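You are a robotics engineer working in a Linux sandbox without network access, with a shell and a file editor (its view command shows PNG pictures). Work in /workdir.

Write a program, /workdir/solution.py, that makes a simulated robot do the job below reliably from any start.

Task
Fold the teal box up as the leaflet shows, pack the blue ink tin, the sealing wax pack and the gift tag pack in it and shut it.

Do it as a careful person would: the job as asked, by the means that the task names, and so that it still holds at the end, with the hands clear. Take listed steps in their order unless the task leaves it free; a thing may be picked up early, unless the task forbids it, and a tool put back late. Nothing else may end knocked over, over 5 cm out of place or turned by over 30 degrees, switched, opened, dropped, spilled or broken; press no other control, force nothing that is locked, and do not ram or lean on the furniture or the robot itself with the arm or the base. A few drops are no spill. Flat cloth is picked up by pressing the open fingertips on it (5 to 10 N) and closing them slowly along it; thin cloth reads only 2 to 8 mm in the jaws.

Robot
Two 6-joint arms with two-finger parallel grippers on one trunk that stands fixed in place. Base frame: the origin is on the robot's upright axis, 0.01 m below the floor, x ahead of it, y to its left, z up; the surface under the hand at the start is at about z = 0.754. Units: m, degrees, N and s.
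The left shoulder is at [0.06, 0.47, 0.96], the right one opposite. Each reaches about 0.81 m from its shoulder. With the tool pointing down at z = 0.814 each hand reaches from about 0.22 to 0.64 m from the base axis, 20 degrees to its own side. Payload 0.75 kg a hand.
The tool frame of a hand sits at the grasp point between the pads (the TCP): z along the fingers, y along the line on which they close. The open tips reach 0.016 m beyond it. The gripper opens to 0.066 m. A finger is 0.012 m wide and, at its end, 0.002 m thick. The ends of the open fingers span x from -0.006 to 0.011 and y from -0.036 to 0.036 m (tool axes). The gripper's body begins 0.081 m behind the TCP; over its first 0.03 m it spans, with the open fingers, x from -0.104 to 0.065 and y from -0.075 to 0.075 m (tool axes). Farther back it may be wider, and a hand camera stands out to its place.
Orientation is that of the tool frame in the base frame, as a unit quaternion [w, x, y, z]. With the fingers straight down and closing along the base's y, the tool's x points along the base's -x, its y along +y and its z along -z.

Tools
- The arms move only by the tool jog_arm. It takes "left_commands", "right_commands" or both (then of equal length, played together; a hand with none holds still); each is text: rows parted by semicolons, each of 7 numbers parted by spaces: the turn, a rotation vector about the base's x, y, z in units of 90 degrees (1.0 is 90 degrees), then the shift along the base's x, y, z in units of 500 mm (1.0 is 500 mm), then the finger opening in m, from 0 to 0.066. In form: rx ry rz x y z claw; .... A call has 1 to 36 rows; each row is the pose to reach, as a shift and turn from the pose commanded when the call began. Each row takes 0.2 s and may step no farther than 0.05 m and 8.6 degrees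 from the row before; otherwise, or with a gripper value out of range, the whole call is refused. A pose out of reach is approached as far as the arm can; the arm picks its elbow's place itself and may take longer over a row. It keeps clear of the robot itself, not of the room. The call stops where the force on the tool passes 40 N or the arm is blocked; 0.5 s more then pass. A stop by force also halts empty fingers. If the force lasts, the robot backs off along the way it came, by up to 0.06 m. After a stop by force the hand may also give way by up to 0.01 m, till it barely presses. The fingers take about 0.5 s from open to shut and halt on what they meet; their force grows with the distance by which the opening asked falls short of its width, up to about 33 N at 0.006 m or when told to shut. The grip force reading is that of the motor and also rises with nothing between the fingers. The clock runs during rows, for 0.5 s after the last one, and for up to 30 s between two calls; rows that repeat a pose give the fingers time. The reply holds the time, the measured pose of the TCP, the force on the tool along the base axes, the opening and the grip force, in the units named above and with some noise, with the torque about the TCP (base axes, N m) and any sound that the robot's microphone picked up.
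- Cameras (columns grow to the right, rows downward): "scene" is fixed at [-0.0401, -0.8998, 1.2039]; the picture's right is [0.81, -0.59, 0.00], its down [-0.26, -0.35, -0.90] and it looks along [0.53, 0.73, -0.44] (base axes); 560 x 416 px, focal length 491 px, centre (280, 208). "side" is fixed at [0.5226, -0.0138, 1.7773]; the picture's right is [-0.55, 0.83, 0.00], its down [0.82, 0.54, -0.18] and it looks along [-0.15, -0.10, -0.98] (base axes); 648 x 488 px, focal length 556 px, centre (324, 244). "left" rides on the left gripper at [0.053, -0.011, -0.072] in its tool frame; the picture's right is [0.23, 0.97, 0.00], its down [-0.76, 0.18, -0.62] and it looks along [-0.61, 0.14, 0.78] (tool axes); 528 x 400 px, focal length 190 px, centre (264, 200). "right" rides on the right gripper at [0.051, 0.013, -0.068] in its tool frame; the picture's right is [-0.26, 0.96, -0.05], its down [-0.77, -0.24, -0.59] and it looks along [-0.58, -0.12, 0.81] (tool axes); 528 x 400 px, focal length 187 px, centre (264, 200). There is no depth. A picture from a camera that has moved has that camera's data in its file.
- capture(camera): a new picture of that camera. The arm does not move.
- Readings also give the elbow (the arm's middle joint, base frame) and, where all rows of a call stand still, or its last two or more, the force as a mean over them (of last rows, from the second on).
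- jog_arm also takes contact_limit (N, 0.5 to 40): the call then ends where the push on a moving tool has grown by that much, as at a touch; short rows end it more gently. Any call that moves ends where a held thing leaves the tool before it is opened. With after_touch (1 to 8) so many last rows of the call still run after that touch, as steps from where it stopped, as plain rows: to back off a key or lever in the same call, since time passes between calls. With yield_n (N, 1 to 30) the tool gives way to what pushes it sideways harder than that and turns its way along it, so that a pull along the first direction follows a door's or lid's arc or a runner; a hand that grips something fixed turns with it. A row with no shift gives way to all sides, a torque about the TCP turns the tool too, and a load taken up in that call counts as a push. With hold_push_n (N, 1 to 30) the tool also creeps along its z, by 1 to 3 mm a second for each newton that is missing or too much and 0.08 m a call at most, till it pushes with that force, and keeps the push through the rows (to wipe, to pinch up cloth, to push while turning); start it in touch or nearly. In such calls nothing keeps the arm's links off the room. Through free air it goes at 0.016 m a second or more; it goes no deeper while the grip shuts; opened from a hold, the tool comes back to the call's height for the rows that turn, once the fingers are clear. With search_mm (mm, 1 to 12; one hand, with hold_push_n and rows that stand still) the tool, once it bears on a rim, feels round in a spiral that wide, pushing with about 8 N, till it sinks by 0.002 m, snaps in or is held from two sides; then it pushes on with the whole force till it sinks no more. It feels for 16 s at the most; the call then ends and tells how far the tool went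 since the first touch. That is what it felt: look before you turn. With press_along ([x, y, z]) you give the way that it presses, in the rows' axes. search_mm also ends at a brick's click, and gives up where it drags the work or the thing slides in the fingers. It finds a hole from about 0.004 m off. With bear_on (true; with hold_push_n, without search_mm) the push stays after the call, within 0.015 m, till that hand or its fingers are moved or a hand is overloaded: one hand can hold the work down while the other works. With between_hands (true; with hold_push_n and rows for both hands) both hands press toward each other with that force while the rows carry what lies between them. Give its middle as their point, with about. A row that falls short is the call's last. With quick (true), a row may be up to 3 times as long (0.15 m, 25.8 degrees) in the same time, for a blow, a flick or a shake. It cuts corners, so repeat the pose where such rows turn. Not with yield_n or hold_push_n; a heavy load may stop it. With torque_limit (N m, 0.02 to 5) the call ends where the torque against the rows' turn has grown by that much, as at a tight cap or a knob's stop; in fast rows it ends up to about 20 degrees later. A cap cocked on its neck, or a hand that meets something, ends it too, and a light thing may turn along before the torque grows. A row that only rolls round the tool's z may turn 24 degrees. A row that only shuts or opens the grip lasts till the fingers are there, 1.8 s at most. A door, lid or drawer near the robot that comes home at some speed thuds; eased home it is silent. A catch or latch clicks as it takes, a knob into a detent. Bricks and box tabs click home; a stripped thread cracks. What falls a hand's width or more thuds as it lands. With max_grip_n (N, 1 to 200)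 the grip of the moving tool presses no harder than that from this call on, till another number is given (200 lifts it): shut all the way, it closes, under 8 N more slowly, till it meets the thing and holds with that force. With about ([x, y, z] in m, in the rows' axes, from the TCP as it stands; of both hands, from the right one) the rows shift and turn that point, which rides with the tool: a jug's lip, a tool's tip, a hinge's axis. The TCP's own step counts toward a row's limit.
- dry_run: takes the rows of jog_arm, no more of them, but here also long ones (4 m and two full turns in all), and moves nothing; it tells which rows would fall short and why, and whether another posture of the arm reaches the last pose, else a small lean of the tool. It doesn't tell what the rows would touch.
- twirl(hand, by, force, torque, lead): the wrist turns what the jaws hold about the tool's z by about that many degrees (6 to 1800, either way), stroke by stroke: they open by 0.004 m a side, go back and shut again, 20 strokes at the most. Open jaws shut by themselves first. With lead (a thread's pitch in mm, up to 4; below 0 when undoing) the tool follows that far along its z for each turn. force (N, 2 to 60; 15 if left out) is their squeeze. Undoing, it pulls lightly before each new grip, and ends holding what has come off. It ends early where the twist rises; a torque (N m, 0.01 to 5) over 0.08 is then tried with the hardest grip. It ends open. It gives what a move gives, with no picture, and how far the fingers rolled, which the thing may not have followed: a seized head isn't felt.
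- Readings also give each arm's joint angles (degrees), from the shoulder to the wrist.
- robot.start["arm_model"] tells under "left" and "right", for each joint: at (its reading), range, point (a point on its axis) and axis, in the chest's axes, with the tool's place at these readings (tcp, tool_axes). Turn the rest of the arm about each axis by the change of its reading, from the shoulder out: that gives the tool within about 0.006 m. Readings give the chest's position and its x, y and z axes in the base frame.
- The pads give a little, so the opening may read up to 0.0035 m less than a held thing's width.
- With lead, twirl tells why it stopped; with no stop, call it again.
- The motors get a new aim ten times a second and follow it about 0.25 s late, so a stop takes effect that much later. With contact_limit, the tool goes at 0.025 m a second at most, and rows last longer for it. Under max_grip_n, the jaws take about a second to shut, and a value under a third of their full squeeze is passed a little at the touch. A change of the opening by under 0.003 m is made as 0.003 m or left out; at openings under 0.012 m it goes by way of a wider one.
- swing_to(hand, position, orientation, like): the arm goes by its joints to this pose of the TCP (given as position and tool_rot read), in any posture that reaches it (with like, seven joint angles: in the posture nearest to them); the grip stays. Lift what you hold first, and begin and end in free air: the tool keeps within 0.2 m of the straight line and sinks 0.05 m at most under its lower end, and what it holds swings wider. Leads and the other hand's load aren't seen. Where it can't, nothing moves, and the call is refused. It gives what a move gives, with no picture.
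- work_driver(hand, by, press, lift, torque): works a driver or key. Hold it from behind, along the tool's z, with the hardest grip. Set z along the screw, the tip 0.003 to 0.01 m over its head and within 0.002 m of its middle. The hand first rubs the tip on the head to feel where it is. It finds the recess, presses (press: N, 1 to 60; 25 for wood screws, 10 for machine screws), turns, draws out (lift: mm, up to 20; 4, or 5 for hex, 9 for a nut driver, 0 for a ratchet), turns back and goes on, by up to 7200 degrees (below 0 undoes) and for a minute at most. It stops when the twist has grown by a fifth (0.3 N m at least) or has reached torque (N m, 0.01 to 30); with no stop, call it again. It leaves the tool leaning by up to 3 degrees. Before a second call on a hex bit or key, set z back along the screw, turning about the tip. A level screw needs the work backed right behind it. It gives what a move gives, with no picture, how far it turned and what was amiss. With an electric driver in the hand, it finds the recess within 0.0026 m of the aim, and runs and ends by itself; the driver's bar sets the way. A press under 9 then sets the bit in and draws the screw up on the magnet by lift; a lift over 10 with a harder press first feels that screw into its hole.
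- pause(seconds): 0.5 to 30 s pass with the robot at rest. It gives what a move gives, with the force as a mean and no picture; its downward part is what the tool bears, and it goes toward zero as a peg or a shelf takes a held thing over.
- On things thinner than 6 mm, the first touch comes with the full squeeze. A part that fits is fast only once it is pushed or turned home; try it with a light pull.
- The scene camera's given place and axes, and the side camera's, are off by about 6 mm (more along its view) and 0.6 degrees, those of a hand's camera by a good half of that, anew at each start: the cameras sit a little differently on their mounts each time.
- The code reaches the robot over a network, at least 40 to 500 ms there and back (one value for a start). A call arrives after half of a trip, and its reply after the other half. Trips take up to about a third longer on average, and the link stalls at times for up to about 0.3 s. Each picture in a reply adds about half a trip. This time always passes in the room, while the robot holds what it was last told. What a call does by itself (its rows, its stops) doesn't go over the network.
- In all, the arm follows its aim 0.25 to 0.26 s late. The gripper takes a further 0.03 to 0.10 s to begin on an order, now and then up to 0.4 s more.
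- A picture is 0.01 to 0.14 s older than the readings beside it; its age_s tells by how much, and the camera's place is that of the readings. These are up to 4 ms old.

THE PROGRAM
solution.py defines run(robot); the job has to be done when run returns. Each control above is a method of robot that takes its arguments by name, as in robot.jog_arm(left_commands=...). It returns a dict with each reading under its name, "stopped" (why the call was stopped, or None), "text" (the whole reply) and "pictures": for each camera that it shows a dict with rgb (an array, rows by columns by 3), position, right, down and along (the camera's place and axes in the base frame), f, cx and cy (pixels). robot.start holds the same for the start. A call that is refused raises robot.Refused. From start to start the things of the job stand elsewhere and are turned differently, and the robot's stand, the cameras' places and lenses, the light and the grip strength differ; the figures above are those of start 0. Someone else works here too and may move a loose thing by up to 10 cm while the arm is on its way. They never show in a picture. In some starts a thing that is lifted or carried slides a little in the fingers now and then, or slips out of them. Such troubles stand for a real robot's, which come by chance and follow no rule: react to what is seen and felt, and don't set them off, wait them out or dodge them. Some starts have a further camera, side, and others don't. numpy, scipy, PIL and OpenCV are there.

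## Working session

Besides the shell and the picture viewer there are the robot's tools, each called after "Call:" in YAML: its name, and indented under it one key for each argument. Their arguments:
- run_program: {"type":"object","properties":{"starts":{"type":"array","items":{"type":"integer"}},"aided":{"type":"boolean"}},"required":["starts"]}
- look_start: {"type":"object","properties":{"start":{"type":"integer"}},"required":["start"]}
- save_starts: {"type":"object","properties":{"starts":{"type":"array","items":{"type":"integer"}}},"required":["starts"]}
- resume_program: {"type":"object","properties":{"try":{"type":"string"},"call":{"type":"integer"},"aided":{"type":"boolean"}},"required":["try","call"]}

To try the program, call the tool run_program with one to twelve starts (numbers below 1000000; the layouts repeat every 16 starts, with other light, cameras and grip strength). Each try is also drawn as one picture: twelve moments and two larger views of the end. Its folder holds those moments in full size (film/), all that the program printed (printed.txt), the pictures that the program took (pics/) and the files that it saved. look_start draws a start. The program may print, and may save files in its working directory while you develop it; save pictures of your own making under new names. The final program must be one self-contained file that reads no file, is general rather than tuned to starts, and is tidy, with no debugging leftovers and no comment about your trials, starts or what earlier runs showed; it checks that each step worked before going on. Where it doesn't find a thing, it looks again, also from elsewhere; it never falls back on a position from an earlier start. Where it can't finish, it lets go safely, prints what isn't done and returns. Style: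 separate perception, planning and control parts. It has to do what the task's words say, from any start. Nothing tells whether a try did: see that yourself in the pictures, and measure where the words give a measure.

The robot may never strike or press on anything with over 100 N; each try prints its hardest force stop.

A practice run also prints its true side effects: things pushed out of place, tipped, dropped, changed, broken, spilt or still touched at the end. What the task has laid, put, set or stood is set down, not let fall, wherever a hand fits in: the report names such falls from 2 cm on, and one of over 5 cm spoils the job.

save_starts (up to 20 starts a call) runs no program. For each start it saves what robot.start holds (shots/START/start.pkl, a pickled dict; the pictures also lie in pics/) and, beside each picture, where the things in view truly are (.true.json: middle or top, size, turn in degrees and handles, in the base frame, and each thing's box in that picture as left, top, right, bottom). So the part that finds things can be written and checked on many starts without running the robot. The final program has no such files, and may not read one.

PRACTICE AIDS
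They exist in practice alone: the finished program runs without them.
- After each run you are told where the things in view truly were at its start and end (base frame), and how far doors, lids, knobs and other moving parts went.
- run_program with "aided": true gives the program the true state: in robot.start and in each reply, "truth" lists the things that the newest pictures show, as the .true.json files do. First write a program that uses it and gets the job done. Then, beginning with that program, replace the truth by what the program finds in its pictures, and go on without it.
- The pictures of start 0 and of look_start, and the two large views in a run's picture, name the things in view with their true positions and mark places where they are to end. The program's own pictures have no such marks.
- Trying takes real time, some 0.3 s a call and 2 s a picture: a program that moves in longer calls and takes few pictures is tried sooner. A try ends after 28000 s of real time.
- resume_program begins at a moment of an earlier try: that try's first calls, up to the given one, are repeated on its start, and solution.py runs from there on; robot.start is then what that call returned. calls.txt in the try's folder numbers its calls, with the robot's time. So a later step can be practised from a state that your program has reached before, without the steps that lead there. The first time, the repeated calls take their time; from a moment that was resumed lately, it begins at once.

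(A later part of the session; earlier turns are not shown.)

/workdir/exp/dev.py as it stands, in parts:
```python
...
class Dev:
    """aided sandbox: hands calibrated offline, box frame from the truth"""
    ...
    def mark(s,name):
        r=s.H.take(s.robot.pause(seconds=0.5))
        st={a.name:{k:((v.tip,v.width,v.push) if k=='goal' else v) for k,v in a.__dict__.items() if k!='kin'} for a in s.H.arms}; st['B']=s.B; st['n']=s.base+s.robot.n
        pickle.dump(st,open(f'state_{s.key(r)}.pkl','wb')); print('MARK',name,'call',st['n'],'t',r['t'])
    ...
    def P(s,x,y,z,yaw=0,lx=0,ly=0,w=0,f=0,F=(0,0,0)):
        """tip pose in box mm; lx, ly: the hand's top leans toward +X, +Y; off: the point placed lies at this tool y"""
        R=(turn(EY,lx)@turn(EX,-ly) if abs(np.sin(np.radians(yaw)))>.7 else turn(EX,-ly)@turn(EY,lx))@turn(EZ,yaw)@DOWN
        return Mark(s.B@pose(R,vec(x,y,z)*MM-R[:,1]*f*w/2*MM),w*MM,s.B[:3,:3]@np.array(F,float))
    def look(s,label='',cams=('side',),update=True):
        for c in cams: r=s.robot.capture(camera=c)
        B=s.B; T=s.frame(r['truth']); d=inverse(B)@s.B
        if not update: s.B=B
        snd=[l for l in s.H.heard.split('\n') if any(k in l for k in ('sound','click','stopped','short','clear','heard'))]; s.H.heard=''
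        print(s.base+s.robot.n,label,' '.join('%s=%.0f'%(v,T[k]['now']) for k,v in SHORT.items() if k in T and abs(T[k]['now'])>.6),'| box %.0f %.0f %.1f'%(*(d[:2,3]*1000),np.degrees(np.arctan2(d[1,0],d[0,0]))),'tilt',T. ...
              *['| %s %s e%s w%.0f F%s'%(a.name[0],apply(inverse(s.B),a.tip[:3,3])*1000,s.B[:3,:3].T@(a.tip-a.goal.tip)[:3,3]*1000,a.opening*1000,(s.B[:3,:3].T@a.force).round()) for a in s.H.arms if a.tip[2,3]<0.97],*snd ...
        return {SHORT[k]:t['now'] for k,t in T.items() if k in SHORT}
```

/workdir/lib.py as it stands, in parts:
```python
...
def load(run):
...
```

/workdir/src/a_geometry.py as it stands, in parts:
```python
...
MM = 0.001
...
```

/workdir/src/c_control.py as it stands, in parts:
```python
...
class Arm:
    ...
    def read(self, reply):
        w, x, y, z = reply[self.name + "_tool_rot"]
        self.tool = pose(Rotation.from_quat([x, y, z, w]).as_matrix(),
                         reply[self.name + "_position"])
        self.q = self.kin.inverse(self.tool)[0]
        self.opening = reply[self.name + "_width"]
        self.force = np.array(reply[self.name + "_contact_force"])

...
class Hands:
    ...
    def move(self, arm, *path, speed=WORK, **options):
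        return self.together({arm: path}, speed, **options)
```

Call:
run_program:
  starts: [1]
  aided: true

```text
start 1: the program ran to its end; ended at 22 s after 17 calls; force stops 0; side effects: order box is still touched; picture: runs/012_start1/film.png
truly, at the start (base frame, m): teal box middle [0.333, -0.059, 0.753], turned -173.0 degrees; blue ink tin middle [0.344, 0.212, 0.765], turned 32.0 degrees; teal box inside top [0.333, -0.061, 0.755], turned -173.0 degrees; sealing wax pack middle [0.328, 0.29, 0.766], turned -6.0 degrees; gift tag pack middle [0.337, 0.364, 0.764], turned 171.0 degrees; teal box front wall middle [0.32, 0.048, 0.753], turned to -0.0 degrees (shut 90.0, open 0.0); teal box wall top middle [0.317, 0.078, 0.753], turned to -0.0 degrees (shut 90.0, open 0.0); teal box left front ear middle [0.44, 0.062, 0.753], turned to -0.0 degrees (shut 90.0, open 0.0); teal box inner wall middle [0.313, 0.107, 0.753], turned to -0.0 degrees (shut 90.0, open 0.0); teal box left side middle [0.453, -0.045, 0.753], turned to 0.0 degrees (shut 90.0, open 0.0); teal box right front ear middle [0.201, 0.033, 0.753], turned to -0.0 degrees (shut 90.0, open 0.0); teal box right side middle [0.213, -0.073, 0.753], turned to 0.0 degrees (shut 90.0, open 0.0); teal box back wall middle [0.346, -0.167, 0.753], turned to -0.0 degrees (shut 90.0, open 0.0); teal box left back ear middle [0.465, -0.152, 0.753], turned to 0.0 degrees (shut 90.0, open 0.0); teal box right back ear middle [0.226, -0.18, 0.753], turned to 0.0 degrees (shut 90.0, open 0.0); picking tray middle [0.342, 0.292, 0.758], turned -7.0 degrees
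truly, at the end (base frame, m): teal box middle [0.33, -0.06, 0.753], turned -174.0 degrees; blue ink tin middle [0.344, 0.212, 0.765], turned 32.0 degrees; teal box inside top [0.33, -0.062, 0.755], turned -174.0 degrees; sealing wax pack middle [0.328, 0.29, 0.766], turned -6.0 degrees; gift tag pack middle [0.337, 0.364, 0.764], turned 171.0 degrees; teal box left side middle [0.45, -0.049, 0.753], turned to 0.0 degrees (shut 90.0, open 0.0); teal box front wall middle [0.32, 0.047, 0.753], turned to 0.0 degrees (shut 90.0, open 0.0); teal box wall top middle [0.317, 0.077, 0.753], turned to -0.0 degrees (shut 90.0, open 0.0); teal box inner wall middle [0.314, 0.106, 0.753], turned to -0.0 degrees (shut 90.0, open 0.0); teal box left front ear middle [0.44, 0.058, 0.753], turned to 0.0 degrees (shut 90.0, open 0.0); teal box left back ear middle [0.461, -0.156, 0.753], turned to 0.0 degrees (shut 90.0, open 0.0); teal box right front ear middle [0.2, 0.035, 0.753], turned to 0.0 degrees (shut 90.0, open 0.0); teal box right side middle [0.21, -0.072, 0.753], turned to 0.0 degrees (shut 90.0, open 0.0); teal box back wall middle [0.341, -0.168, 0.753], turned to -0.0 degrees (shut 90.0, open 0.0); teal box right back ear middle [0.221, -0.179, 0.753], turned to 0.0 degrees (shut 90.0, open 0.0); box leaflet middle [0.666, -0.045, 0.884], turned -73.0 degrees
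truly, parts that move: teal box front wall turns from 90 (shut) to 0 (open) degrees: -0 at the start, -0 to -0 on the way, 0 at the end; teal box wall top turns from 90 (shut) to 0 (open) degrees: -0 at the start, -0 to -0 on the way, -0 at the end; teal box left front ear turns from 90 (shut) to 0 (open) degrees: -0 at the start, -0 to -0 on the way, 0 at the end; teal box inner wall turns from 90 (shut) to 0 (open) degrees: -0 at the start, -0 to -0 on the way, -0 at the end; teal box left side turns from 90 (shut) to 0 (open) degrees: 0 at the start, 0 to 0 on the way, 0 at the end; teal box right front ear turns from 90 (shut) to 0 (open) degrees: -0 at the start, -0 to -0 on the way, 0 at the end; teal box right side turns from 90 (shut) to 0 (open) degrees: 0 at the start, 0 to 0 on the way, 0 at the end; teal box back wall turns from 90 (shut) to 0 (open) degrees: -0 at the start, -0 to -0 on the way, -0 at the end
MARK down call 6 t 12.6
9 edge  | box 0 0 0.0 tilt 0 | l [-9.4 56.3  4.7] e[ 0.6  1.3 -0.3] w39 F[-1.  3. 22.] | r [114.5  -1.4   7.6] e[ 0.5 -1.4 -0.1] w66 F[13.  4.  5.]
13 arc  | box -3 -1 -1.1 tilt 0 | l [-10.9  55.9   4.8] e[-0.9  0.9 -0.2] w39 F[-1.  1. 20.] | r [89.4  1.3 31.8] e[-12.3   1.3  -9.2] w66 F[11.  5. -3.]
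16 release  | box -3 -1 -1.1 tilt 0 | l [-10.9  55.9   4.8] e[-0.9  0.9 -0.2] w39 F[-0.  0. 20.] | r [119.9   0.6  29.6] e[-0.6  0.6 -1.1] w66 F[-9. -6.  1.]
MARK lifted call 17 t 21.7
```

View /workdir/tmp/leaf.png

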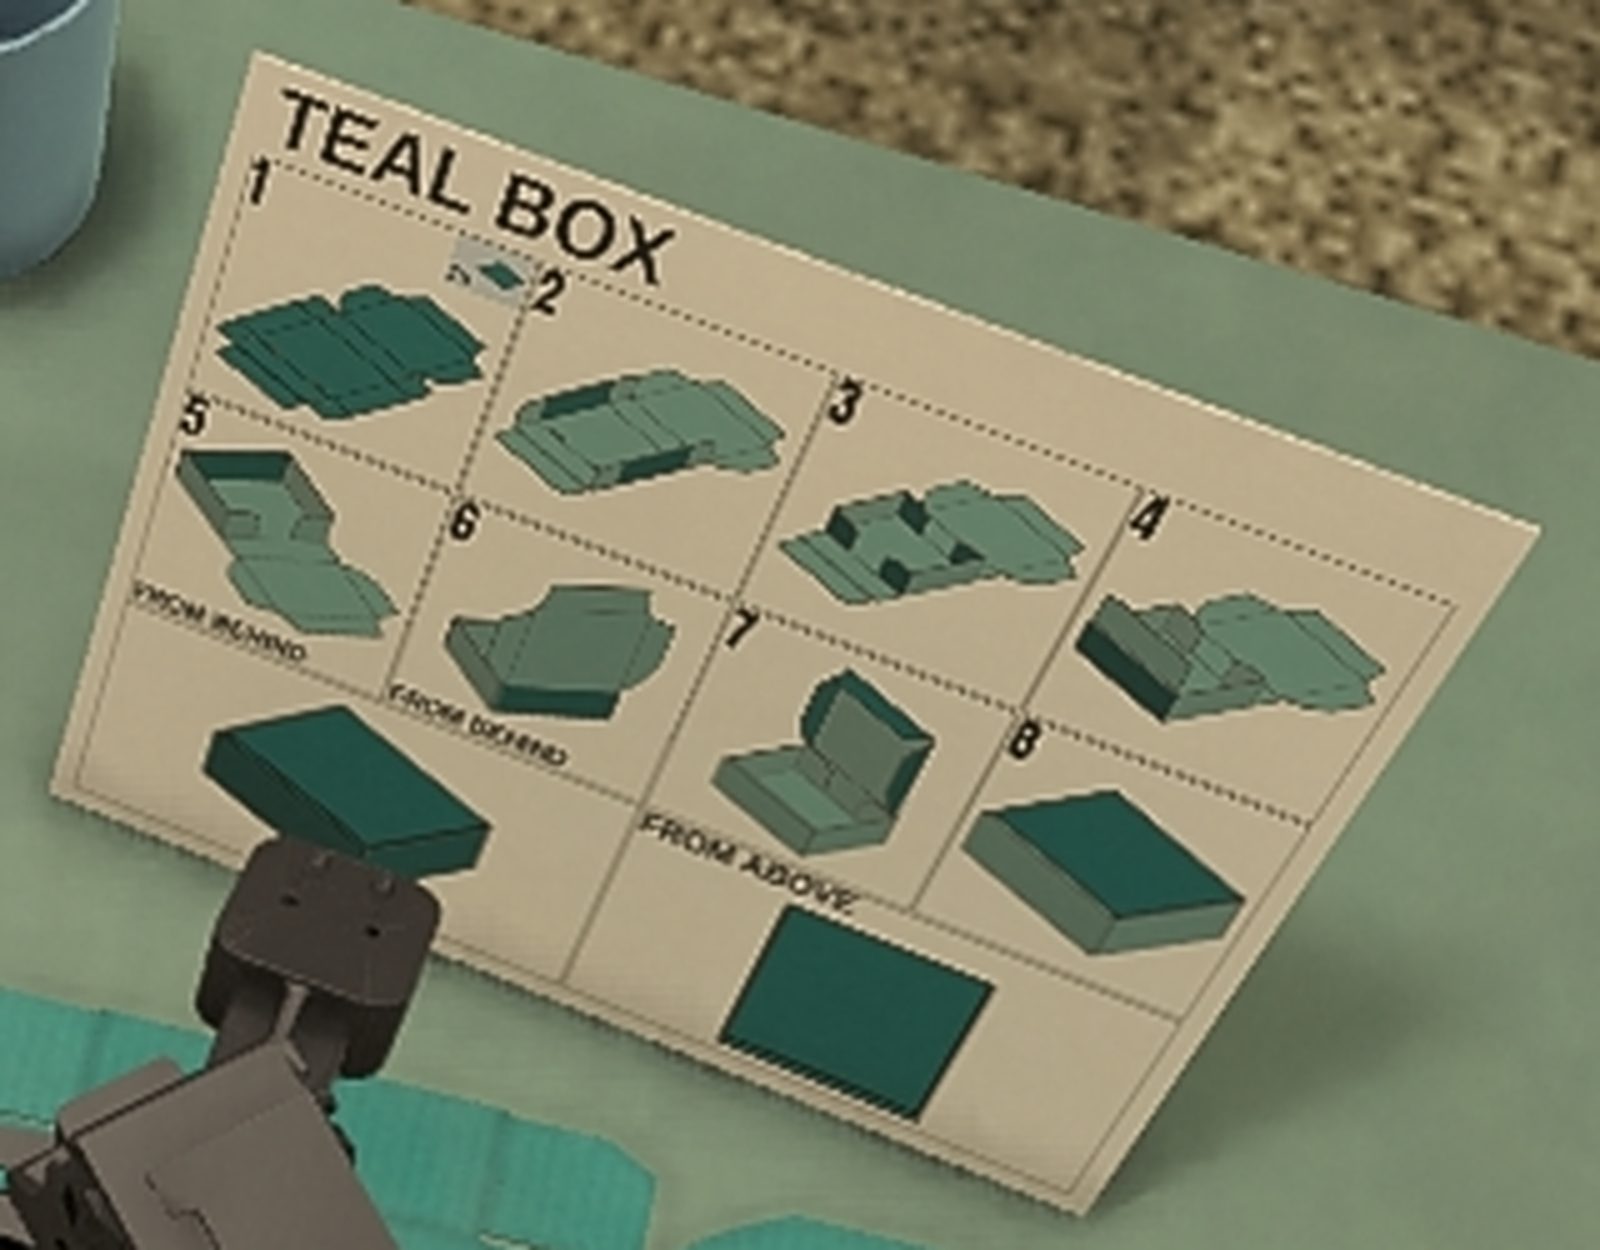

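```bash
cd /workdir && W=528 ./py show.py last 3 right,side,scene
```

```text
(no output)
```

View /workdir/tmp/m.png

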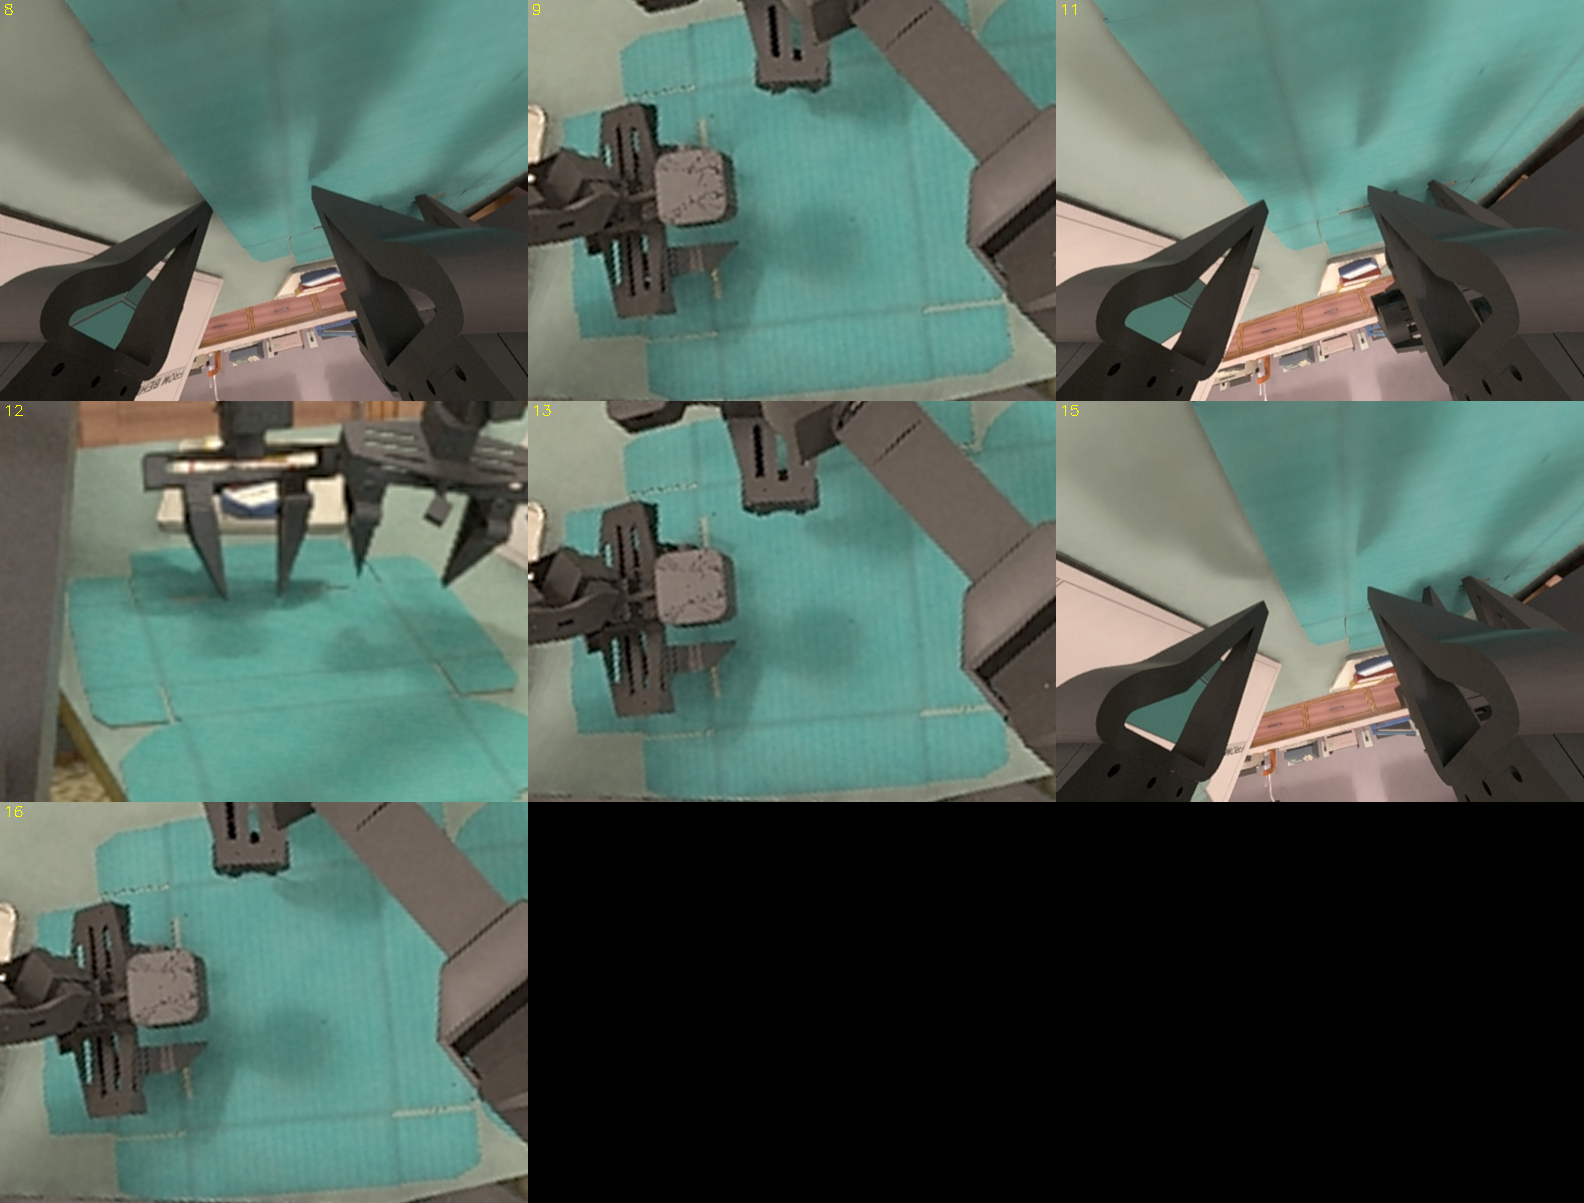

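```bash
cd /workdir && ls runs/012_start1 runs/012_start1/film && cat runs/012_start1/calls.txt | cut -c1-150; cat runs/010_start1/printed.txt | cut -c1-220; cat exp/e4.py
```

```text
runs/012_start1:
calls.txt
film
film.png
log.pkl
pics
printed.txt
solution.py
state_12.6.pkl
state_21.7.pkl

runs/012_start1/film:
00_0s.png
01_0s.png
02_5s.png
03_5s.png
04_11s.png
05_11s.png
06_18s.png
07_18s.png
08_18s.png
09_18s.png
10_22s.png
11_22s.png
1 0.8 s swing_to
2 1.7 s swing_to
3 5.2 s jog_arm
4 9.7 s jog_arm
5 11.4 s jog_arm
6 12.6 s pause
7 14.1 s jog_arm
8 14.3 s capture
9 14.6 s capture
10 17.9 s jog_arm
11 18.1 s capture
12 18.4 s capture
13 18.6 s capture
14 20.0 s jog_arm
15 20.2 s capture
16 20.5 s capture
17 21.7 s pause
MARK down call 6 t 11.8
9 edge  | box 1 -6 -0.7 tilt 0 | l [-10.9  46.4   5.1] e[-0.9 -8.6 11.1] w0 F[-4.  6. 12.] | r [115.4  -3.1   7.6] e[ 6.9 -3.1  2.9] w66 F[13.  5. -4.]
13 arc LS=5 | box -0 -7 -1.3 tilt 0 | l [-11.3  45.9   5. ] e[-1.3 -9.1 11. ] w0 F[-4.  6. 11.] | r [114.5  -5.4  12. ] e[ 7.5 -5.4 -0.1] w66 F[13.  4. -6.]
17 arc  | box -1 -7 -1.8 tilt 0 | l [-11.7  45.4   5. ] e[-1.7 -9.6 11. ] w0 F[-3.  5. 11.] | r [104.1  -0.7  20.4] e[-0.6 -0.7 -1. ] w66 F[ 8.  5. -4.]
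21 arc  | box -1 -7 -1.8 tilt 0 | l [-11.7  45.4   5. ] e[-1.7 -9.6 11. ] w0 F[-2.  5. 11.] | r [98.8 -1.  31.9] e[-0.4 -1.  -0.2] w66 F[ 8.  4. -3.]
24 release  | box -1 -7 -1.8 tilt 0 | l [-11.7  45.4   5. ] e[-1.7 -9.6 11. ] w0 F[-3.  5. 10.] | r [119.3   2.2  11.1] e[-1.2  2.2  0.3] w66 F[-8. -5.  2.]
MARK lifted call 25 t 23.4
def run(robot):
    d=Dev(robot); H=d.H; R=d.R; P=d.P
    H.follow(R,[(P(84,0,25,90,2.6,0,33),OPEN)],H.FAST)
    H.move(R,P(84,0,8,90,2.6,0,33))
    d.mark('over side')
    H.move(R,P(84,0,-1,90,3.5,0,33),speed=H.SLOW); d.look('down',('right','side'),False)
    H.move(R,P(87,0,-1,90,2.6,0,27),0.054,speed=H.SLOW); d.look('pinch',('right','side'),False)
    for k,(lean,w) in enumerate(((0,54),(-4,54),(-10,51),(-17,48),(-25,45))):
        H.move(R,P(87+k*.7,0,-1,90,lean,0,w/2),w*MM,speed=H.SLOW); d.look('tilt',('right','scene','side'),False)
    H.move(R,P(90,0,0,90,lean,0,33),OPEN); d.look('open',('right','side'),False)
```

View /workdir/runs/012_start1/film.png

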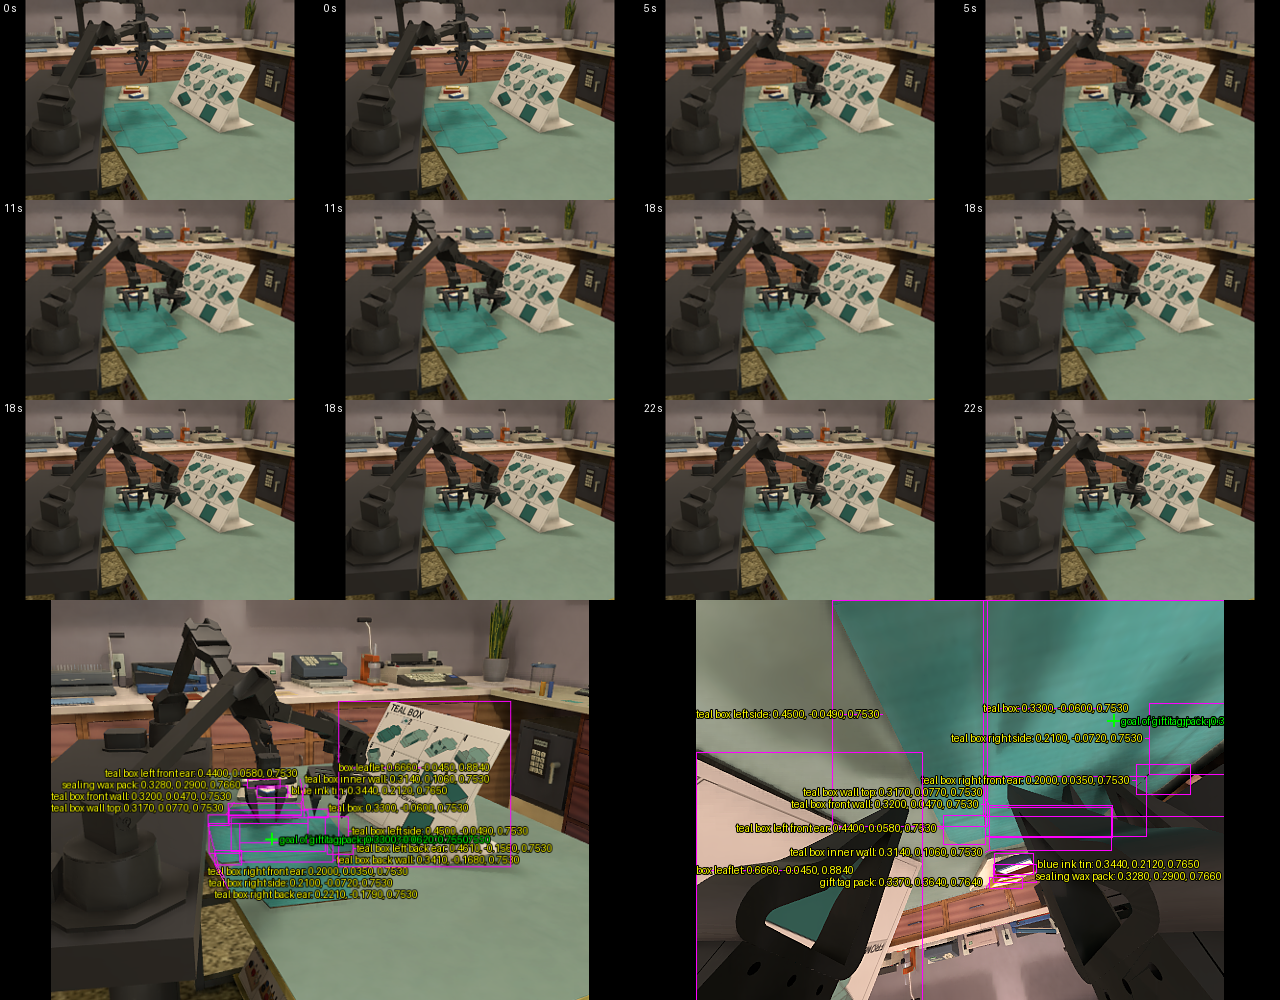

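```bash
cd /workdir && sed -i "s/'%s=%.0f'%(v,T\[k\]\['now'\])/'%s=%.1f'%(v,T[k]['now'])/; s/abs(T\[k\]\['now'\])>.6/abs(T[k]['now'])>.25/" exp/dev.py && cat > exp/e6.py <<'E'
def run(robot):
    d=Dev(robot); H=d.H; R=d.R; L=d.L; P=d.P
    def Q(x,z,F=(0,0,0),lx=10): return P(x,0,z,90,lx,-20,66,-1,F)
    for f in (7,12):
        H.move(R,Q(146.5,1,(0,0,-3)),Q(146.5,1,(-f,0,-3)),speed=H.SLOW); d.look('edge',('side',),False)
        for z in (1,3,5,7,9,9,11,13,15):
            H.move(R,Q(146.5,z,(-f,0,0)),speed=H.SLOW); print(d.robot.truth['left side']['now'],end=' '); a=d.look('z%d'%z,('side',),False)
        H.move(R,Q(153,25)); d.look('release',('side',))
        H.move(R,Q(153,2),Q(153,2,(0,0,-2)))
E
./mk e6
```

```text
(no output)
```

Call:
resume_program:
  try: "012_start1"
  call: 6
  aided: true

```text
start 1: the program ran to its end; ended at 43 s after 46 calls; force stops 0; side effects: order box is still touched; picture: runs/013_start1/film.png
truly, at the start (base frame, m): teal box middle [0.333, -0.059, 0.753], turned -173.0 degrees; blue ink tin middle [0.344, 0.212, 0.765], turned 32.0 degrees; teal box inside top [0.333, -0.061, 0.755], turned -173.0 degrees; sealing wax pack middle [0.328, 0.29, 0.766], turned -6.0 degrees; gift tag pack middle [0.337, 0.364, 0.764], turned 171.0 degrees; teal box front wall middle [0.32, 0.048, 0.753], turned to -0.0 degrees (shut 90.0, open 0.0); teal box wall top middle [0.317, 0.078, 0.753], turned to -0.0 degrees (shut 90.0, open 0.0); teal box left front ear middle [0.44, 0.062, 0.753], turned to -0.0 degrees (shut 90.0, open 0.0); teal box inner wall middle [0.313, 0.107, 0.753], turned to -0.0 degrees (shut 90.0, open 0.0); teal box left side middle [0.453, -0.045, 0.753], turned to 0.0 degrees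 (shut 90.0, open 0.0); teal box right front ear middle [0.201, 0.033, 0.753], turned to -0.0 degrees (shut 90.0, open 0.0); teal box right side middle [0.213, -0.073, 0.753], turned to 0.0 degrees (shut 90.0, open 0.0); teal box back wall middle [0.346, -0.167, 0.753], turned to -0.0 degrees (shut 90.0, open 0.0); teal box left back ear middle [0.465, -0.152, 0.753], turned to 0.0 degrees (shut 90.0, open 0.0); teal box right back ear middle [0.226, -0.18, 0.753], turned to 0.0 degrees (shut 90.0, open 0.0); picking tray middle [0.342, 0.292, 0.758], turned -7.0 degrees
truly, at the end (base frame, m): teal box middle [0.332, -0.06, 0.753], turned -174.0 degrees; blue ink tin middle [0.344, 0.212, 0.765], turned 32.0 degrees; teal box inside top [0.332, -0.061, 0.755], turned -174.0 degrees; sealing wax pack middle [0.328, 0.29, 0.766], turned -6.0 degrees; gift tag pack middle [0.337, 0.364, 0.764], turned 171.0 degrees; teal box left side middle [0.452, -0.047, 0.753], turned to -0.0 degrees (shut 90.0, open 0.0); teal box front wall middle [0.32, 0.048, 0.753], turned to 0.0 degrees (shut 90.0, open 0.0); teal box wall top middle [0.317, 0.078, 0.753], turned to -0.0 degrees (shut 90.0, open 0.0); teal box left back ear middle [0.463, -0.154, 0.753], turned to 0.0 degrees (shut 90.0, open 0.0); teal box inner wall middle [0.313, 0.107, 0.753], turned to -0.0 degrees (shut 90.0, open 0.0); teal box left front ear middle [0.44, 0.06, 0.753], turned to 0.0 degrees (shut 90.0, open 0.0); teal box right front ear middle [0.2, 0.034, 0.753], turned to 0.0 degrees (shut 90.0, open 0.0); teal box right side middle [0.212, -0.073, 0.753], turned to 0.0 degrees (shut 90.0, open 0.0); teal box back wall middle [0.343, -0.167, 0.753], turned to -0.0 degrees (shut 90.0, open 0.0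); teal box right back ear middle [0.223, -0.18, 0.753], turned to 0.0 degrees (shut 90.0, open 0.0); box leaflet middle [0.666, -0.045, 0.884], turned -73.0 degrees
truly, parts that move: teal box front wall turns from 90 (shut) to 0 (open) degrees: -0 at the start, -0 to -0 on the way, 0 at the end; teal box wall top turns from 90 (shut) to 0 (open) degrees: -0 at the start, -0 to -0 on the way, -0 at the end; teal box left front ear turns from 90 (shut) to 0 (open) degrees: -0 at the start, -0 to -0 on the way, 0 at the end; teal box inner wall turns from 90 (shut) to 0 (open) degrees: -0 at the start, -0 to -0 on the way, -0 at the end; teal box left side turns from 90 (shut) to 0 (open) degrees: 0 at the start, 0 to 9.4 on the way, -0 at the end; teal box right front ear turns from 90 (shut) to 0 (open) degrees: -0 at the start, -0 to -0 on the way, 0 at the end; teal box right side turns from 90 (shut) to 0 (open) degrees: 0 at the start, 0 to 0 on the way, 0 at the end; teal box back wall turns from 90 (shut) to 0 (open) degrees: -0 at the start, -0 to -0 on the way, -0 at the end
] e[ 0.8  1.4 -0.5] w39 F[-1.  1. 18.] | r [105.5   7.3  15.5] e[-8.5  7.3  0.8] w66 F[ 7.  5. -3.]
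0.9 22 z11 LS=0.9 | box 0 0 0.0 tilt 0 | l [-9.2 56.4  4.5] e[ 0.8  1.4 -0.5] w39 F[-1.  1. 19.] | r [105.    6.9  15.4] e[-9.   6.9 -1.3] w66 F[ 5.  2. -4.]
0.9 24 z13 LS=0.9 | box 0 0 0.0 tilt 0 | l [-9.2 56.4  4.5] e[ 0.8  1.4 -0.5] w39 F[-2.  1. 20.] | r [105.8   7.4  18.6] e[-8.2  7.4 -0.1] w66 F[ 8.  4. -3.]
0.9 26 z15 LS=0.9 | box 0 0 0.0 tilt 0 | l [-9.2 56.4  4.5] e[ 0.8  1.4 -0.5] w39 F[-2.  0. 19.] | r [106.3   7.7  21.9] e[-7.7  7.7  1.1] w66 F[ 9.  7. -3.]
28 release LS=0.9 | box 0 0 0.0 tilt 0 | l [-9.2 56.4  4.5] e[ 0.8  1.4 -0.5] w39 F[-1.  2. 20.] | r [120.9  -0.4  31.9] e[ 0.4 -0.4  1.2] w66 F[-10.  -5.   2.]
31 edge LS=0.9 | box 0 0 0.0 tilt 0 | l [-9.2 56.3  4.5] e[ 0.8  1.3 -0.5] w39 F[-2.  2. 20.] | r [115.7  -2.2   7.8] e[ 1.7 -2.2  1.1] w66 F[10.  0. 10.]
0.9 33 z1 LS=0.9 | box -0 -0 -0.3 tilt 0 | l [-9.6 56.2  4.5] e[ 0.4  1.2 -0.5] w39 F[-2.  3. 20.] | r [114.   -2.9   8.5] e[ 0.  -2.9  1.7] w66 F[ 6.  0. -5.]
0.9 35 z3 LS=0.9 | box -1 -0 -0.3 tilt 0 | l [-9.7 56.2  4.5] e[ 0.3  1.2 -0.5] w39 F[-2.  3. 20.] | r [113.9  -3.1   8.5] e[-0.1 -3.1 -0.3] w66 F[10.  1. -5.]
2.1 37 z5 LS=2.1 | box -1 -0 -0.6 tilt 0 | l [-9.9 56.4  4.8] e[ 0.1  1.4 -0.2] w39 F[-1.  2. 21.] | r [113.8  -3.2   9.6] e[-0.2 -3.2 -1.2] w66 F[ 8. -0. -5.]
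3.5 39 z7 LS=3.5 | box -1 -0 -0.6 tilt 0 | l [-9.9 56.4  4.8] e[ 0.1  1.4 -0.2] w39 F[-2.  2. 20.] | r [113.5  -3.6  11. ] e[-0.5 -3.6 -1.8] w66 F[ 8. -0. -5.]
5.3 41 z9 LS=5.3 | box -1 -0 -0.5 tilt 0 | l [-10.   56.4   4.8] e[-0.   1.4 -0.2] w39 F[-1.  3. 20.] | r [113.2  -3.6  12.6] e[-0.8 -3.6 -2.2] w66 F[ 9.  1. -6.]
5.3 43 z9 LS=5.3 | box -1 -1 -0.5 tilt 0 | l [-10.   56.4   4.8] e[-0.   1.4 -0.2] w39 F[-1.  1. 20.] | r [113.1  -3.7  12.6] e[-0.9 -3.7 -2.2] w66 F[10.  1. -4.]
6.2 45 z11 LS=6.2 | box -1 -1 -0.6 tilt 0 | l [-10.2  56.3   4.8] e[-0.2  1.3 -0.2] w39 F[-1.  1. 20.] | r [112.8  -4.   13.6] e[-1.2 -4.  -3.2] w66 F[ 7.  0. -6.]
7.7 47 z13 LS=7.7 | box -1 -1 -0.6 tilt 0 | l [-10.2  56.3   4.8] e[-0.2  1.3 -0.2] w39 F[-2.  1. 20.] | r [112.6  -3.9  14.8] e[-1.4 -3.9 -4. ] w66 F[ 8.  1. -5.]
9.4 49 z15 LS=9.4 | box -1 -1 -0.8 tilt 0 | l [-10.2  56.3   4.8] e[-0.2  1.3 -0.2] w39 F[-1.  0. 21.] | r [112.5  -4.1  16.4] e[-1.5 -4.1 -4.4] w66 F[ 8.  1. -5.]
51 release  | box -1 -1 -0.8 tilt 0 | l [-9.6 56.8  4.8] e[-0.2  1.3 -0.2] w39 F[-1.  1. 18.] | r [123.    3.5  33.3] e[1.1 1.  2.6] w66 F[-4. -3. -1.]
```

```bash
cd /workdir && head -9 runs/013_start1/printed.txt | cut -c1-200; cat runs/013_start1/calls.txt | head -12
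```

```text
8 edge  | box 0 0 0.0 tilt 0 | l [-9.2 56.3  4.5] e[ 0.8  1.3 -0.5] w39 F[-2.  3. 22.] | r [115.9  -1.3   7.8] e[ 1.9 -1.3  1.1] w66 F[11.  4.  7.]
2.6 10 z1 LS=2.8 | box 0 0 0.0 tilt 0 | l [-9.2 56.3  4.5] e[ 0.8  1.3 -0.5] w39 F[-2.  2. 20.] | r [114.4  -1.8  10.2] e[ 0.4 -1.8  3.5] w66 F[ 2. -3. -2.]
2.6 12 z3 LS=2.6 | box 0 0 0.0 tilt 0 | l [-9.2 56.4  4.5] e[ 0.8  1.4 -0.5] w39 F[-1.  3. 19.] | r [114.6  -1.1  10.3] e[ 0.6 -1.1  1.6] w66 F[ 7.  2. -3.]
2.5 14 z5 LS=2.5 | box 0 0 0.0 tilt 0 | l [-9.2 56.4  4.5] e[ 0.8  1.4 -0.5] w39 F[-1.  2. 19.] | r [114.5  -1.1  10.3] e[ 0.5 -1.1 -0.4] w66 F[ 9.  2. -4.]
4.0 16 z7 LS=0.9 | box 0 0 0.0 tilt 0 | l [-9.2 56.4  4.5] e[ 0.8  1.4 -0.5] w39 F[-2.  3. 20.] | r [114.5  -0.8  12.4] e[ 0.5 -0.8 -0.3] w66 F[12.  5. -4.]
0.9 18 z9 LS=0.9 | box 0 0 0.0 tilt 0 | l [-9.2 56.4  4.5] e[ 0.8  1.4 -0.5] w39 F[ 0.  2. 19.] | r [105.1   6.9  13.7] e[-8.9  6.9 -1. ] w66 F[ 5.  4. -3.]
0.9 20 z9 LS=0.9 | box 0 0 0.0 tilt 0 | l [-9.2 56.4  4.5] e[ 0.8  1.4 -0.5] w39 F[-1.  1. 18.] | r [105.5   7.3  15.5] e[-8.5  7.3  0.8] w66 F[ 7.  5. -3.]
0.9 22 z11 LS=0.9 | box 0 0 0.0 tilt 0 | l [-9.2 56.4  4.5] e[ 0.8  1.4 -0.5] w39 F[-1.  1. 19.] | r [105.    6.9  15.4] e[-9.   6.9 -1.3] w66 F[ 5.  2. -4.]
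0.9 24 z13 LS=0.9 | box 0 0 0.0 tilt 0 | l [-9.2 56.4  4.5] e[ 0.8  1.4 -0.5] w39 F[-2.  1. 20.] | r [105.8   7.4  18.6] e[-8.2  7.4 -0.1] w66 F[ 8.  4. -3.]
1 0.8 s swing_to
2 1.7 s swing_to
3 5.2 s jog_arm
4 9.7 s jog_arm
5 11.4 s jog_arm
6 12.6 s pause
7 14.1 s jog_arm
8 14.3 s capture
9 15.3 s jog_arm
10 15.5 s capture
11 16.5 s jog_arm
12 16.6 s capture
```

```bash
cd /workdir && cat > exp/e6.py <<'E'
def run(robot):
    d=Dev(robot); H=d.H; R=d.R; L=d.L; P=d.P; d.only=[R]
    cs=lambda a:(np.cos(np.radians(a)),np.sin(np.radians(a)))
    def Q(x,z,F=(0,0,0),lx=10): return P(x,0,z,90,lx,-20,66,-1,F)
    def arc(a,r,f,t=0,lx=10):
        c,s=cs(a); return Q(94+r*c,1.5+r*s,(-f*c-t*s,0,-f*s+t*c),lx)
    f=12
    H.move(R,Q(146.5,1,(0,0,-3)),Q(146.5,1,(-f,0,-3)),speed=H.SLOW); d.look('edge',('side',),False)
    for a in (0,5,10,15,20,25,30,35,40,50,60):
        H.move(R,arc(a,52.5,f,min(a/5,2),10-max(a-10,0)*.7),speed=H.SLOW); d.look('a%d'%a,('right','side') if a%10==0 else ('side',),False)
    H.move(R,arc(60,65,0,0,-25)); d.look('release',('right','side'))
    d.mark('up')
E
sed -i "s/for a in s.H.arms if a.tip\[2,3\]<0.97\]/for a in s.__dict__.get('only',s.H.arms) if a.tip[2,3]<0.97]/" exp/dev.py
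./mk e6
```

```text
(no output)
```

Call:
resume_program:
  try: "012_start1"
  call: 6
  aided: true

```text
start 1: the program ran to its end; ended at 36 s after 35 calls; force stops 0; side effects: order box is still touched; picture: runs/014_start1/film.png
truly, at the start (base frame, m): teal box middle [0.333, -0.059, 0.753], turned -173.0 degrees; blue ink tin middle [0.344, 0.212, 0.765], turned 32.0 degrees; teal box inside top [0.333, -0.061, 0.755], turned -173.0 degrees; sealing wax pack middle [0.328, 0.29, 0.766], turned -6.0 degrees; gift tag pack middle [0.337, 0.364, 0.764], turned 171.0 degrees; teal box front wall middle [0.32, 0.048, 0.753], turned to -0.0 degrees (shut 90.0, open 0.0); teal box wall top middle [0.317, 0.078, 0.753], turned to -0.0 degrees (shut 90.0, open 0.0); teal box left front ear middle [0.44, 0.062, 0.753], turned to -0.0 degrees (shut 90.0, open 0.0); teal box inner wall middle [0.313, 0.107, 0.753], turned to -0.0 degrees (shut 90.0, open 0.0); teal box left side middle [0.453, -0.045, 0.753], turned to 0.0 degrees (shut 90.0, open 0.0); teal box right front ear middle [0.201, 0.033, 0.753], turned to -0.0 degrees (shut 90.0, open 0.0); teal box right side middle [0.213, -0.073, 0.753], turned to 0.0 degrees (shut 90.0, open 0.0); teal box back wall middle [0.346, -0.167, 0.753], turned to -0.0 degrees (shut 90.0, open 0.0); teal box left back ear middle [0.465, -0.152, 0.753], turned to 0.0 degrees (shut 90.0, open 0.0); teal box right back ear middle [0.226, -0.18, 0.753], turned to 0.0 degrees (shut 90.0, open 0.0); picking tray middle [0.342, 0.292, 0.758], turned -7.0 degrees
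truly, at the end (base frame, m): teal box middle [0.323, -0.062, 0.753], turned -177.0 degrees; blue ink tin middle [0.344, 0.212, 0.765], turned 32.0 degrees; teal box inside top [0.323, -0.064, 0.755], turned -177.0 degrees; sealing wax pack middle [0.328, 0.29, 0.766], turned -6.0 degrees; gift tag pack middle [0.337, 0.364, 0.764], turned 171.0 degrees; teal box front wall middle [0.317, 0.046, 0.753], turned to 0.0 degrees (shut 90.0, open 0.0); teal box left side middle [0.444, -0.056, 0.753], turned to 0.0 degrees (shut 90.0, open 0.0); teal box wall top middle [0.316, 0.076, 0.753], turned to -0.0 degrees (shut 90.0, open 0.0); teal box inner wall middle [0.314, 0.105, 0.753], turned to -0.0 degrees (shut 90.0, open 0.0); teal box left front ear middle [0.438, 0.052, 0.753], turned to 0.0 degrees (shut 90.0, open 0.0); teal box right front ear middle [0.197, 0.038, 0.753], turned to 0.0 degrees (shut 90.0, open 0.0); teal box left back ear middle [0.45, -0.163, 0.753], turned to 0.0 degrees (shut 90.0, open 0.0); teal box right side middle [0.203, -0.069, 0.753], turned to 0.0 degrees (shut 90.0, open 0.0); teal box back wall middle [0.329, -0.17, 0.753], turned to 0.0 degrees (shut 90.0, open 0.0); teal box right back ear middle [0.209, -0.176, 0.753], turned to 0.0 degrees (shut 90.0, open 0.0); teal box left lid wing middle [0.445, -0.271, 0.753], turned to 0.0 degrees (shut 90.0, open 0.0)
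truly, parts that move: teal box front wall turns from 90 (shut) to 0 (open) degrees: -0 at the start, -0 to -0 on the way, 0 at the end; teal box wall top turns from 90 (shut) to 0 (open) degrees: -0 at the start, -0 to -0 on the way, -0 at the end; teal box left front ear turns from 90 (shut) to 0 (open) degrees: -0 at the start, -0 to -0 on the way, 0 at the end; teal box inner wall turns from 90 (shut) to 0 (open) degrees: -0 at the start, -0 to -0 on the way, -0 at the end; teal box left side turns from 90 (shut) to 0 (open) degrees: 0 at the start, 0 to 11.6 on the way, 0 at the end; teal box right front ear turns from 90 (shut) to 0 (open) degrees: -0 at the start, -0 to -0 on the way, 0 at the end; teal box right side turns from 90 (shut) to 0 (open) degrees: 0 at the start, 0 to 0 on the way, 0 at the end; teal box back wall turns from 90 (shut) to 0 (open) degrees: -0 at the start, -0 to -0 on the way, 0 at the end
8 edge  | box 0 0 0.0 tilt 0 | r [114.9  -1.3   8.1] e[ 0.9 -1.3  1.4] w66 F[ 7. -0. 10.]
11 a0  | box -0 -0 -0.3 tilt 0 | r [114.3  -1.7   8.3] e[ 0.3 -1.7  1.1] w66 F[ 9.  0. -4.]
13 a5 LS=1.3 | box -1 -0 -0.6 tilt 0 | r [113.   -2.4   9.4] e[-0.8 -2.4 -2.4] w66 F[15.  5. -5.]
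16 a10 LS=3.4 | box -3 -1 -1.3 tilt 0 | r [110.9  -4.5  11.2] e[-2.3 -4.5 -5.1] w66 F[16.  5. -5.]
18 a15 LS=6.3 | box -4 -1 -1.7 tilt 0 | r [109.   -6.1  12.4] e[-2.9 -6.1 -6.4] w66 F[16.  5. -4.]
21 a20 LS=8.1 | box -6 -2 -2.4 tilt 0 | r [106.9  -8.1  12.2] e[-3.5 -8.1 -9. ] w66 F[15.  5. -5.]
23 a25 LS=9.5 | box -7 -2 -2.8 tilt 0 | r [105.2  -9.8  11.8] e[ -3.4  -9.8 -11.6] w66 F[16.  4. -5.]
26 a30 LS=11.6 | box -9 -2 -3.8 tilt 0 | r [103.  -11.9  12.1] e[ -3.6 -11.9 -13.3] w66 F[15.  5. -5.]
28 a35  | box -9 -2 -3.9 tilt 0 | r [80.1  3.5  9.7] e[-24.2   3.5 -17.6] w66 F[ 8.  5. -4.]
31 a40  | box -9 -2 -3.9 tilt 0 | r [80.4  0.4  9.7] e[-21.4   0.4 -19.3] w66 F[ 7.  3. -4.]
34 a50  | box -9 -2 -3.9 tilt 0 | r [77.6 -1.3 13.2] e[-18.8  -1.3 -18.3] w66 F[ 6.  4. -1.]
37 a60  | box -10 -2 -3.8 tilt 0 | r [ 88.6 -12.5  19.2] e[ -1.7 -12.5 -13.8] w66 F[13.  5. -0.]
40 release  | box -10 -2 -3.8 tilt 0 | r [111.2   5.8  45.4] e[ 4.9 -3.2  1.6] w66 F[ 0. -1. -3.]
MARK up call 41 t 35.4
```

```bash
cd /workdir && W=400 ./py show.py last 4 right,side 1,4,7,10,11,13,17,18; ./py - <<'E'
from lib import *
L=load('014_start1')
for n,name,kw,r,note in L:
    if name=='jog_arm' and n in (19,21,22,23): print(n,r['text'][:900])
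E
```

```text
21 t: 26.5
left_position: [0.3081, -0.0052, 0.7715]
left_tool_rot: [0.166, 0.68, 0.702, -0.131]
left_contact_force: [-1.8, 0.6, 19.4]
left_ft_torque: [0.05, 0.03, -0.05]
left_width: 0.0391
left_grasp_force: 0.1
left_joint angles: [58.9, 39.4, 0.0, 92.6, 21.3, 27.0, -46.6]
left_elbow: [0.182, 0.2679, 1.1539]
right_position: [0.4095, -0.0456, 0.7792]
right_tool_rot: [-0.128, 0.753, -0.637, -0.1]
right_contact_force: [7.4, 5.9, -4.1]
right_ft_torque: [-0.01, 0.06, 0.05]
right_width: 0.0661
right_grasp_force: 0.0
right_joint angles: [46.1, 43.8, 0.0, 80.0, 18.0, 43.4, -65.3]
right_elbow: [0.2338, -0.289, 1.1349]
right joints allow a turn about the tool's z of: [240.0, -110.0]
chest position: [-0.0003, 0.0, 0.96]
chest axes: [[1.0, 0.0, 0.0002], [0.0, 1.0, 0.0], [-0.0002, 0.0, 1.0]]
23 t: 27.8
left_position: [0.3081, -0.0052, 0.7715]
left_tool_rot: [0.166, 0.68, 0.702, -0.131]
left_contact_force: [-1.1, 0.3, 19.2]
left_ft_torque: [0.12, 0.01, -0.04]
left_width: 0.0391
left_grasp_force: 0.0
left_joint angles: [58.9, 39.4, 0.0, 92.6, 21.3, 27.0, -46.6]
left_elbow: [0.182, 0.2679, 1.1539]
right_position: [0.4092, -0.0485, 0.779]
right_tool_rot: [-0.149, 0.755, -0.634, -0.077]
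right_contact_force: [6.2, 4.2, -4.2]
right_ft_torque: [-0.03, 0.05, 0.05]
right_width: 0.0661
right_grasp_force: 0.1
right_joint angles: [46.8, 42.2, 0.0, 83.4, 15.6, 38.6, -64.1]
right_elbow: [0.2279, -0.2909, 1.1421]
right joints allow a turn about the tool's z of: [240.0, -110.0]
chest position: [-0.0003, 0.0, 0.96]
chest axes: [[1.0, 0.0, 0.0002], [0.0, 1.0, 0.0], [-0.0002, 0.0, 1.0]]
```

View /workdir/tmp/m.png

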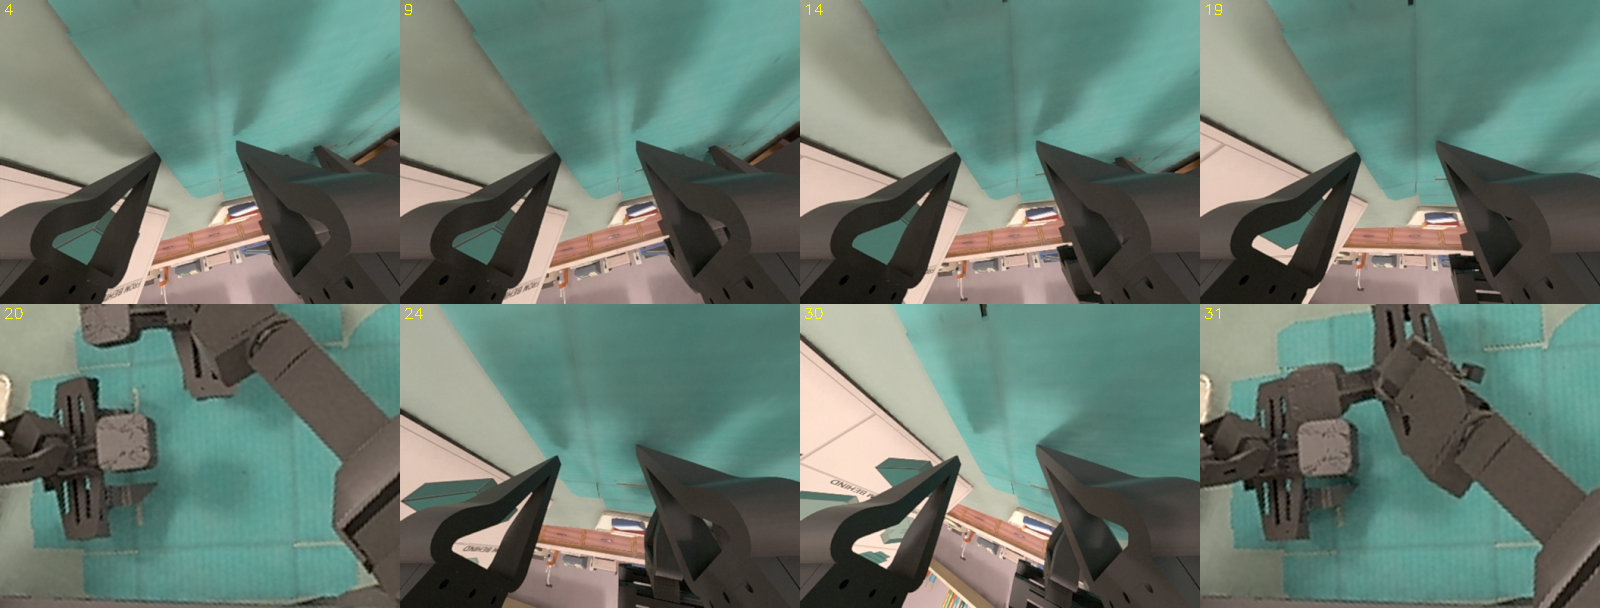

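```bash
cd /workdir && cat > exp/e7.py <<'E'
def run(robot):
    d=Dev(robot); H=d.H; R=d.R; L=d.L; P=d.P; d.only=[R]
    def Q(lx,z=4.7,F=15,w=66,x=83):
        m=P(x,0,z,90,lx,-20,66 if w==66 else 62,1,(0,0,-F)); m.width=w*MM; return m
    if not d.base:
        H.move(R,Q(2.2,25,0),speed=H.FAST); H.move(R,Q(2.2,8,0)); d.mark('over')
    H.move(R,Q(2.2,F=0),Q(2.2),speed=H.SLOW); d.look('down',('right','side'),False)
    H.move(R,Q(2.2,w=55),speed=H.SLOW,max_grip_n=8); d.look('pinch',('right','side'),False)
    for lx in (-2,-7,-14,-22,-30,-40,-50):
        H.move(R,Q(lx,w=55),speed=H.SLOW); d.look('tilt%d'%lx,('right','side'),False)
    H.move(R,Q(lx),speed=H.SLOW); d.look('open',('right','side'),False)
    H.move(R,Q(lx,F=0),Q(lx,40,0)); d.look('off',('scene','side'),False)
    d.robot.pause(seconds=5); d.look('later')
    d.mark('up')
E
python3 - <<'E'
s=open('/workdir/exp/dev.py').read()
s=s.replace("w%.0f F%s'","w%.1f g%.1f F%s'").replace("a.opening*1000,","a.opening*1000,a.squeeze,")
open('/workdir/exp/dev.py','w').write(s)
s=open('/workdir/src/c_control.py').read()
s=s.replace("""        self.force = np""","""        self.squeeze = reply[self.name + "_grasp_force"]
        self.force = np""")
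open('/workdir/src/c_control.py','w').write(s)
E
./mk e7
```

```text
(no output)
```

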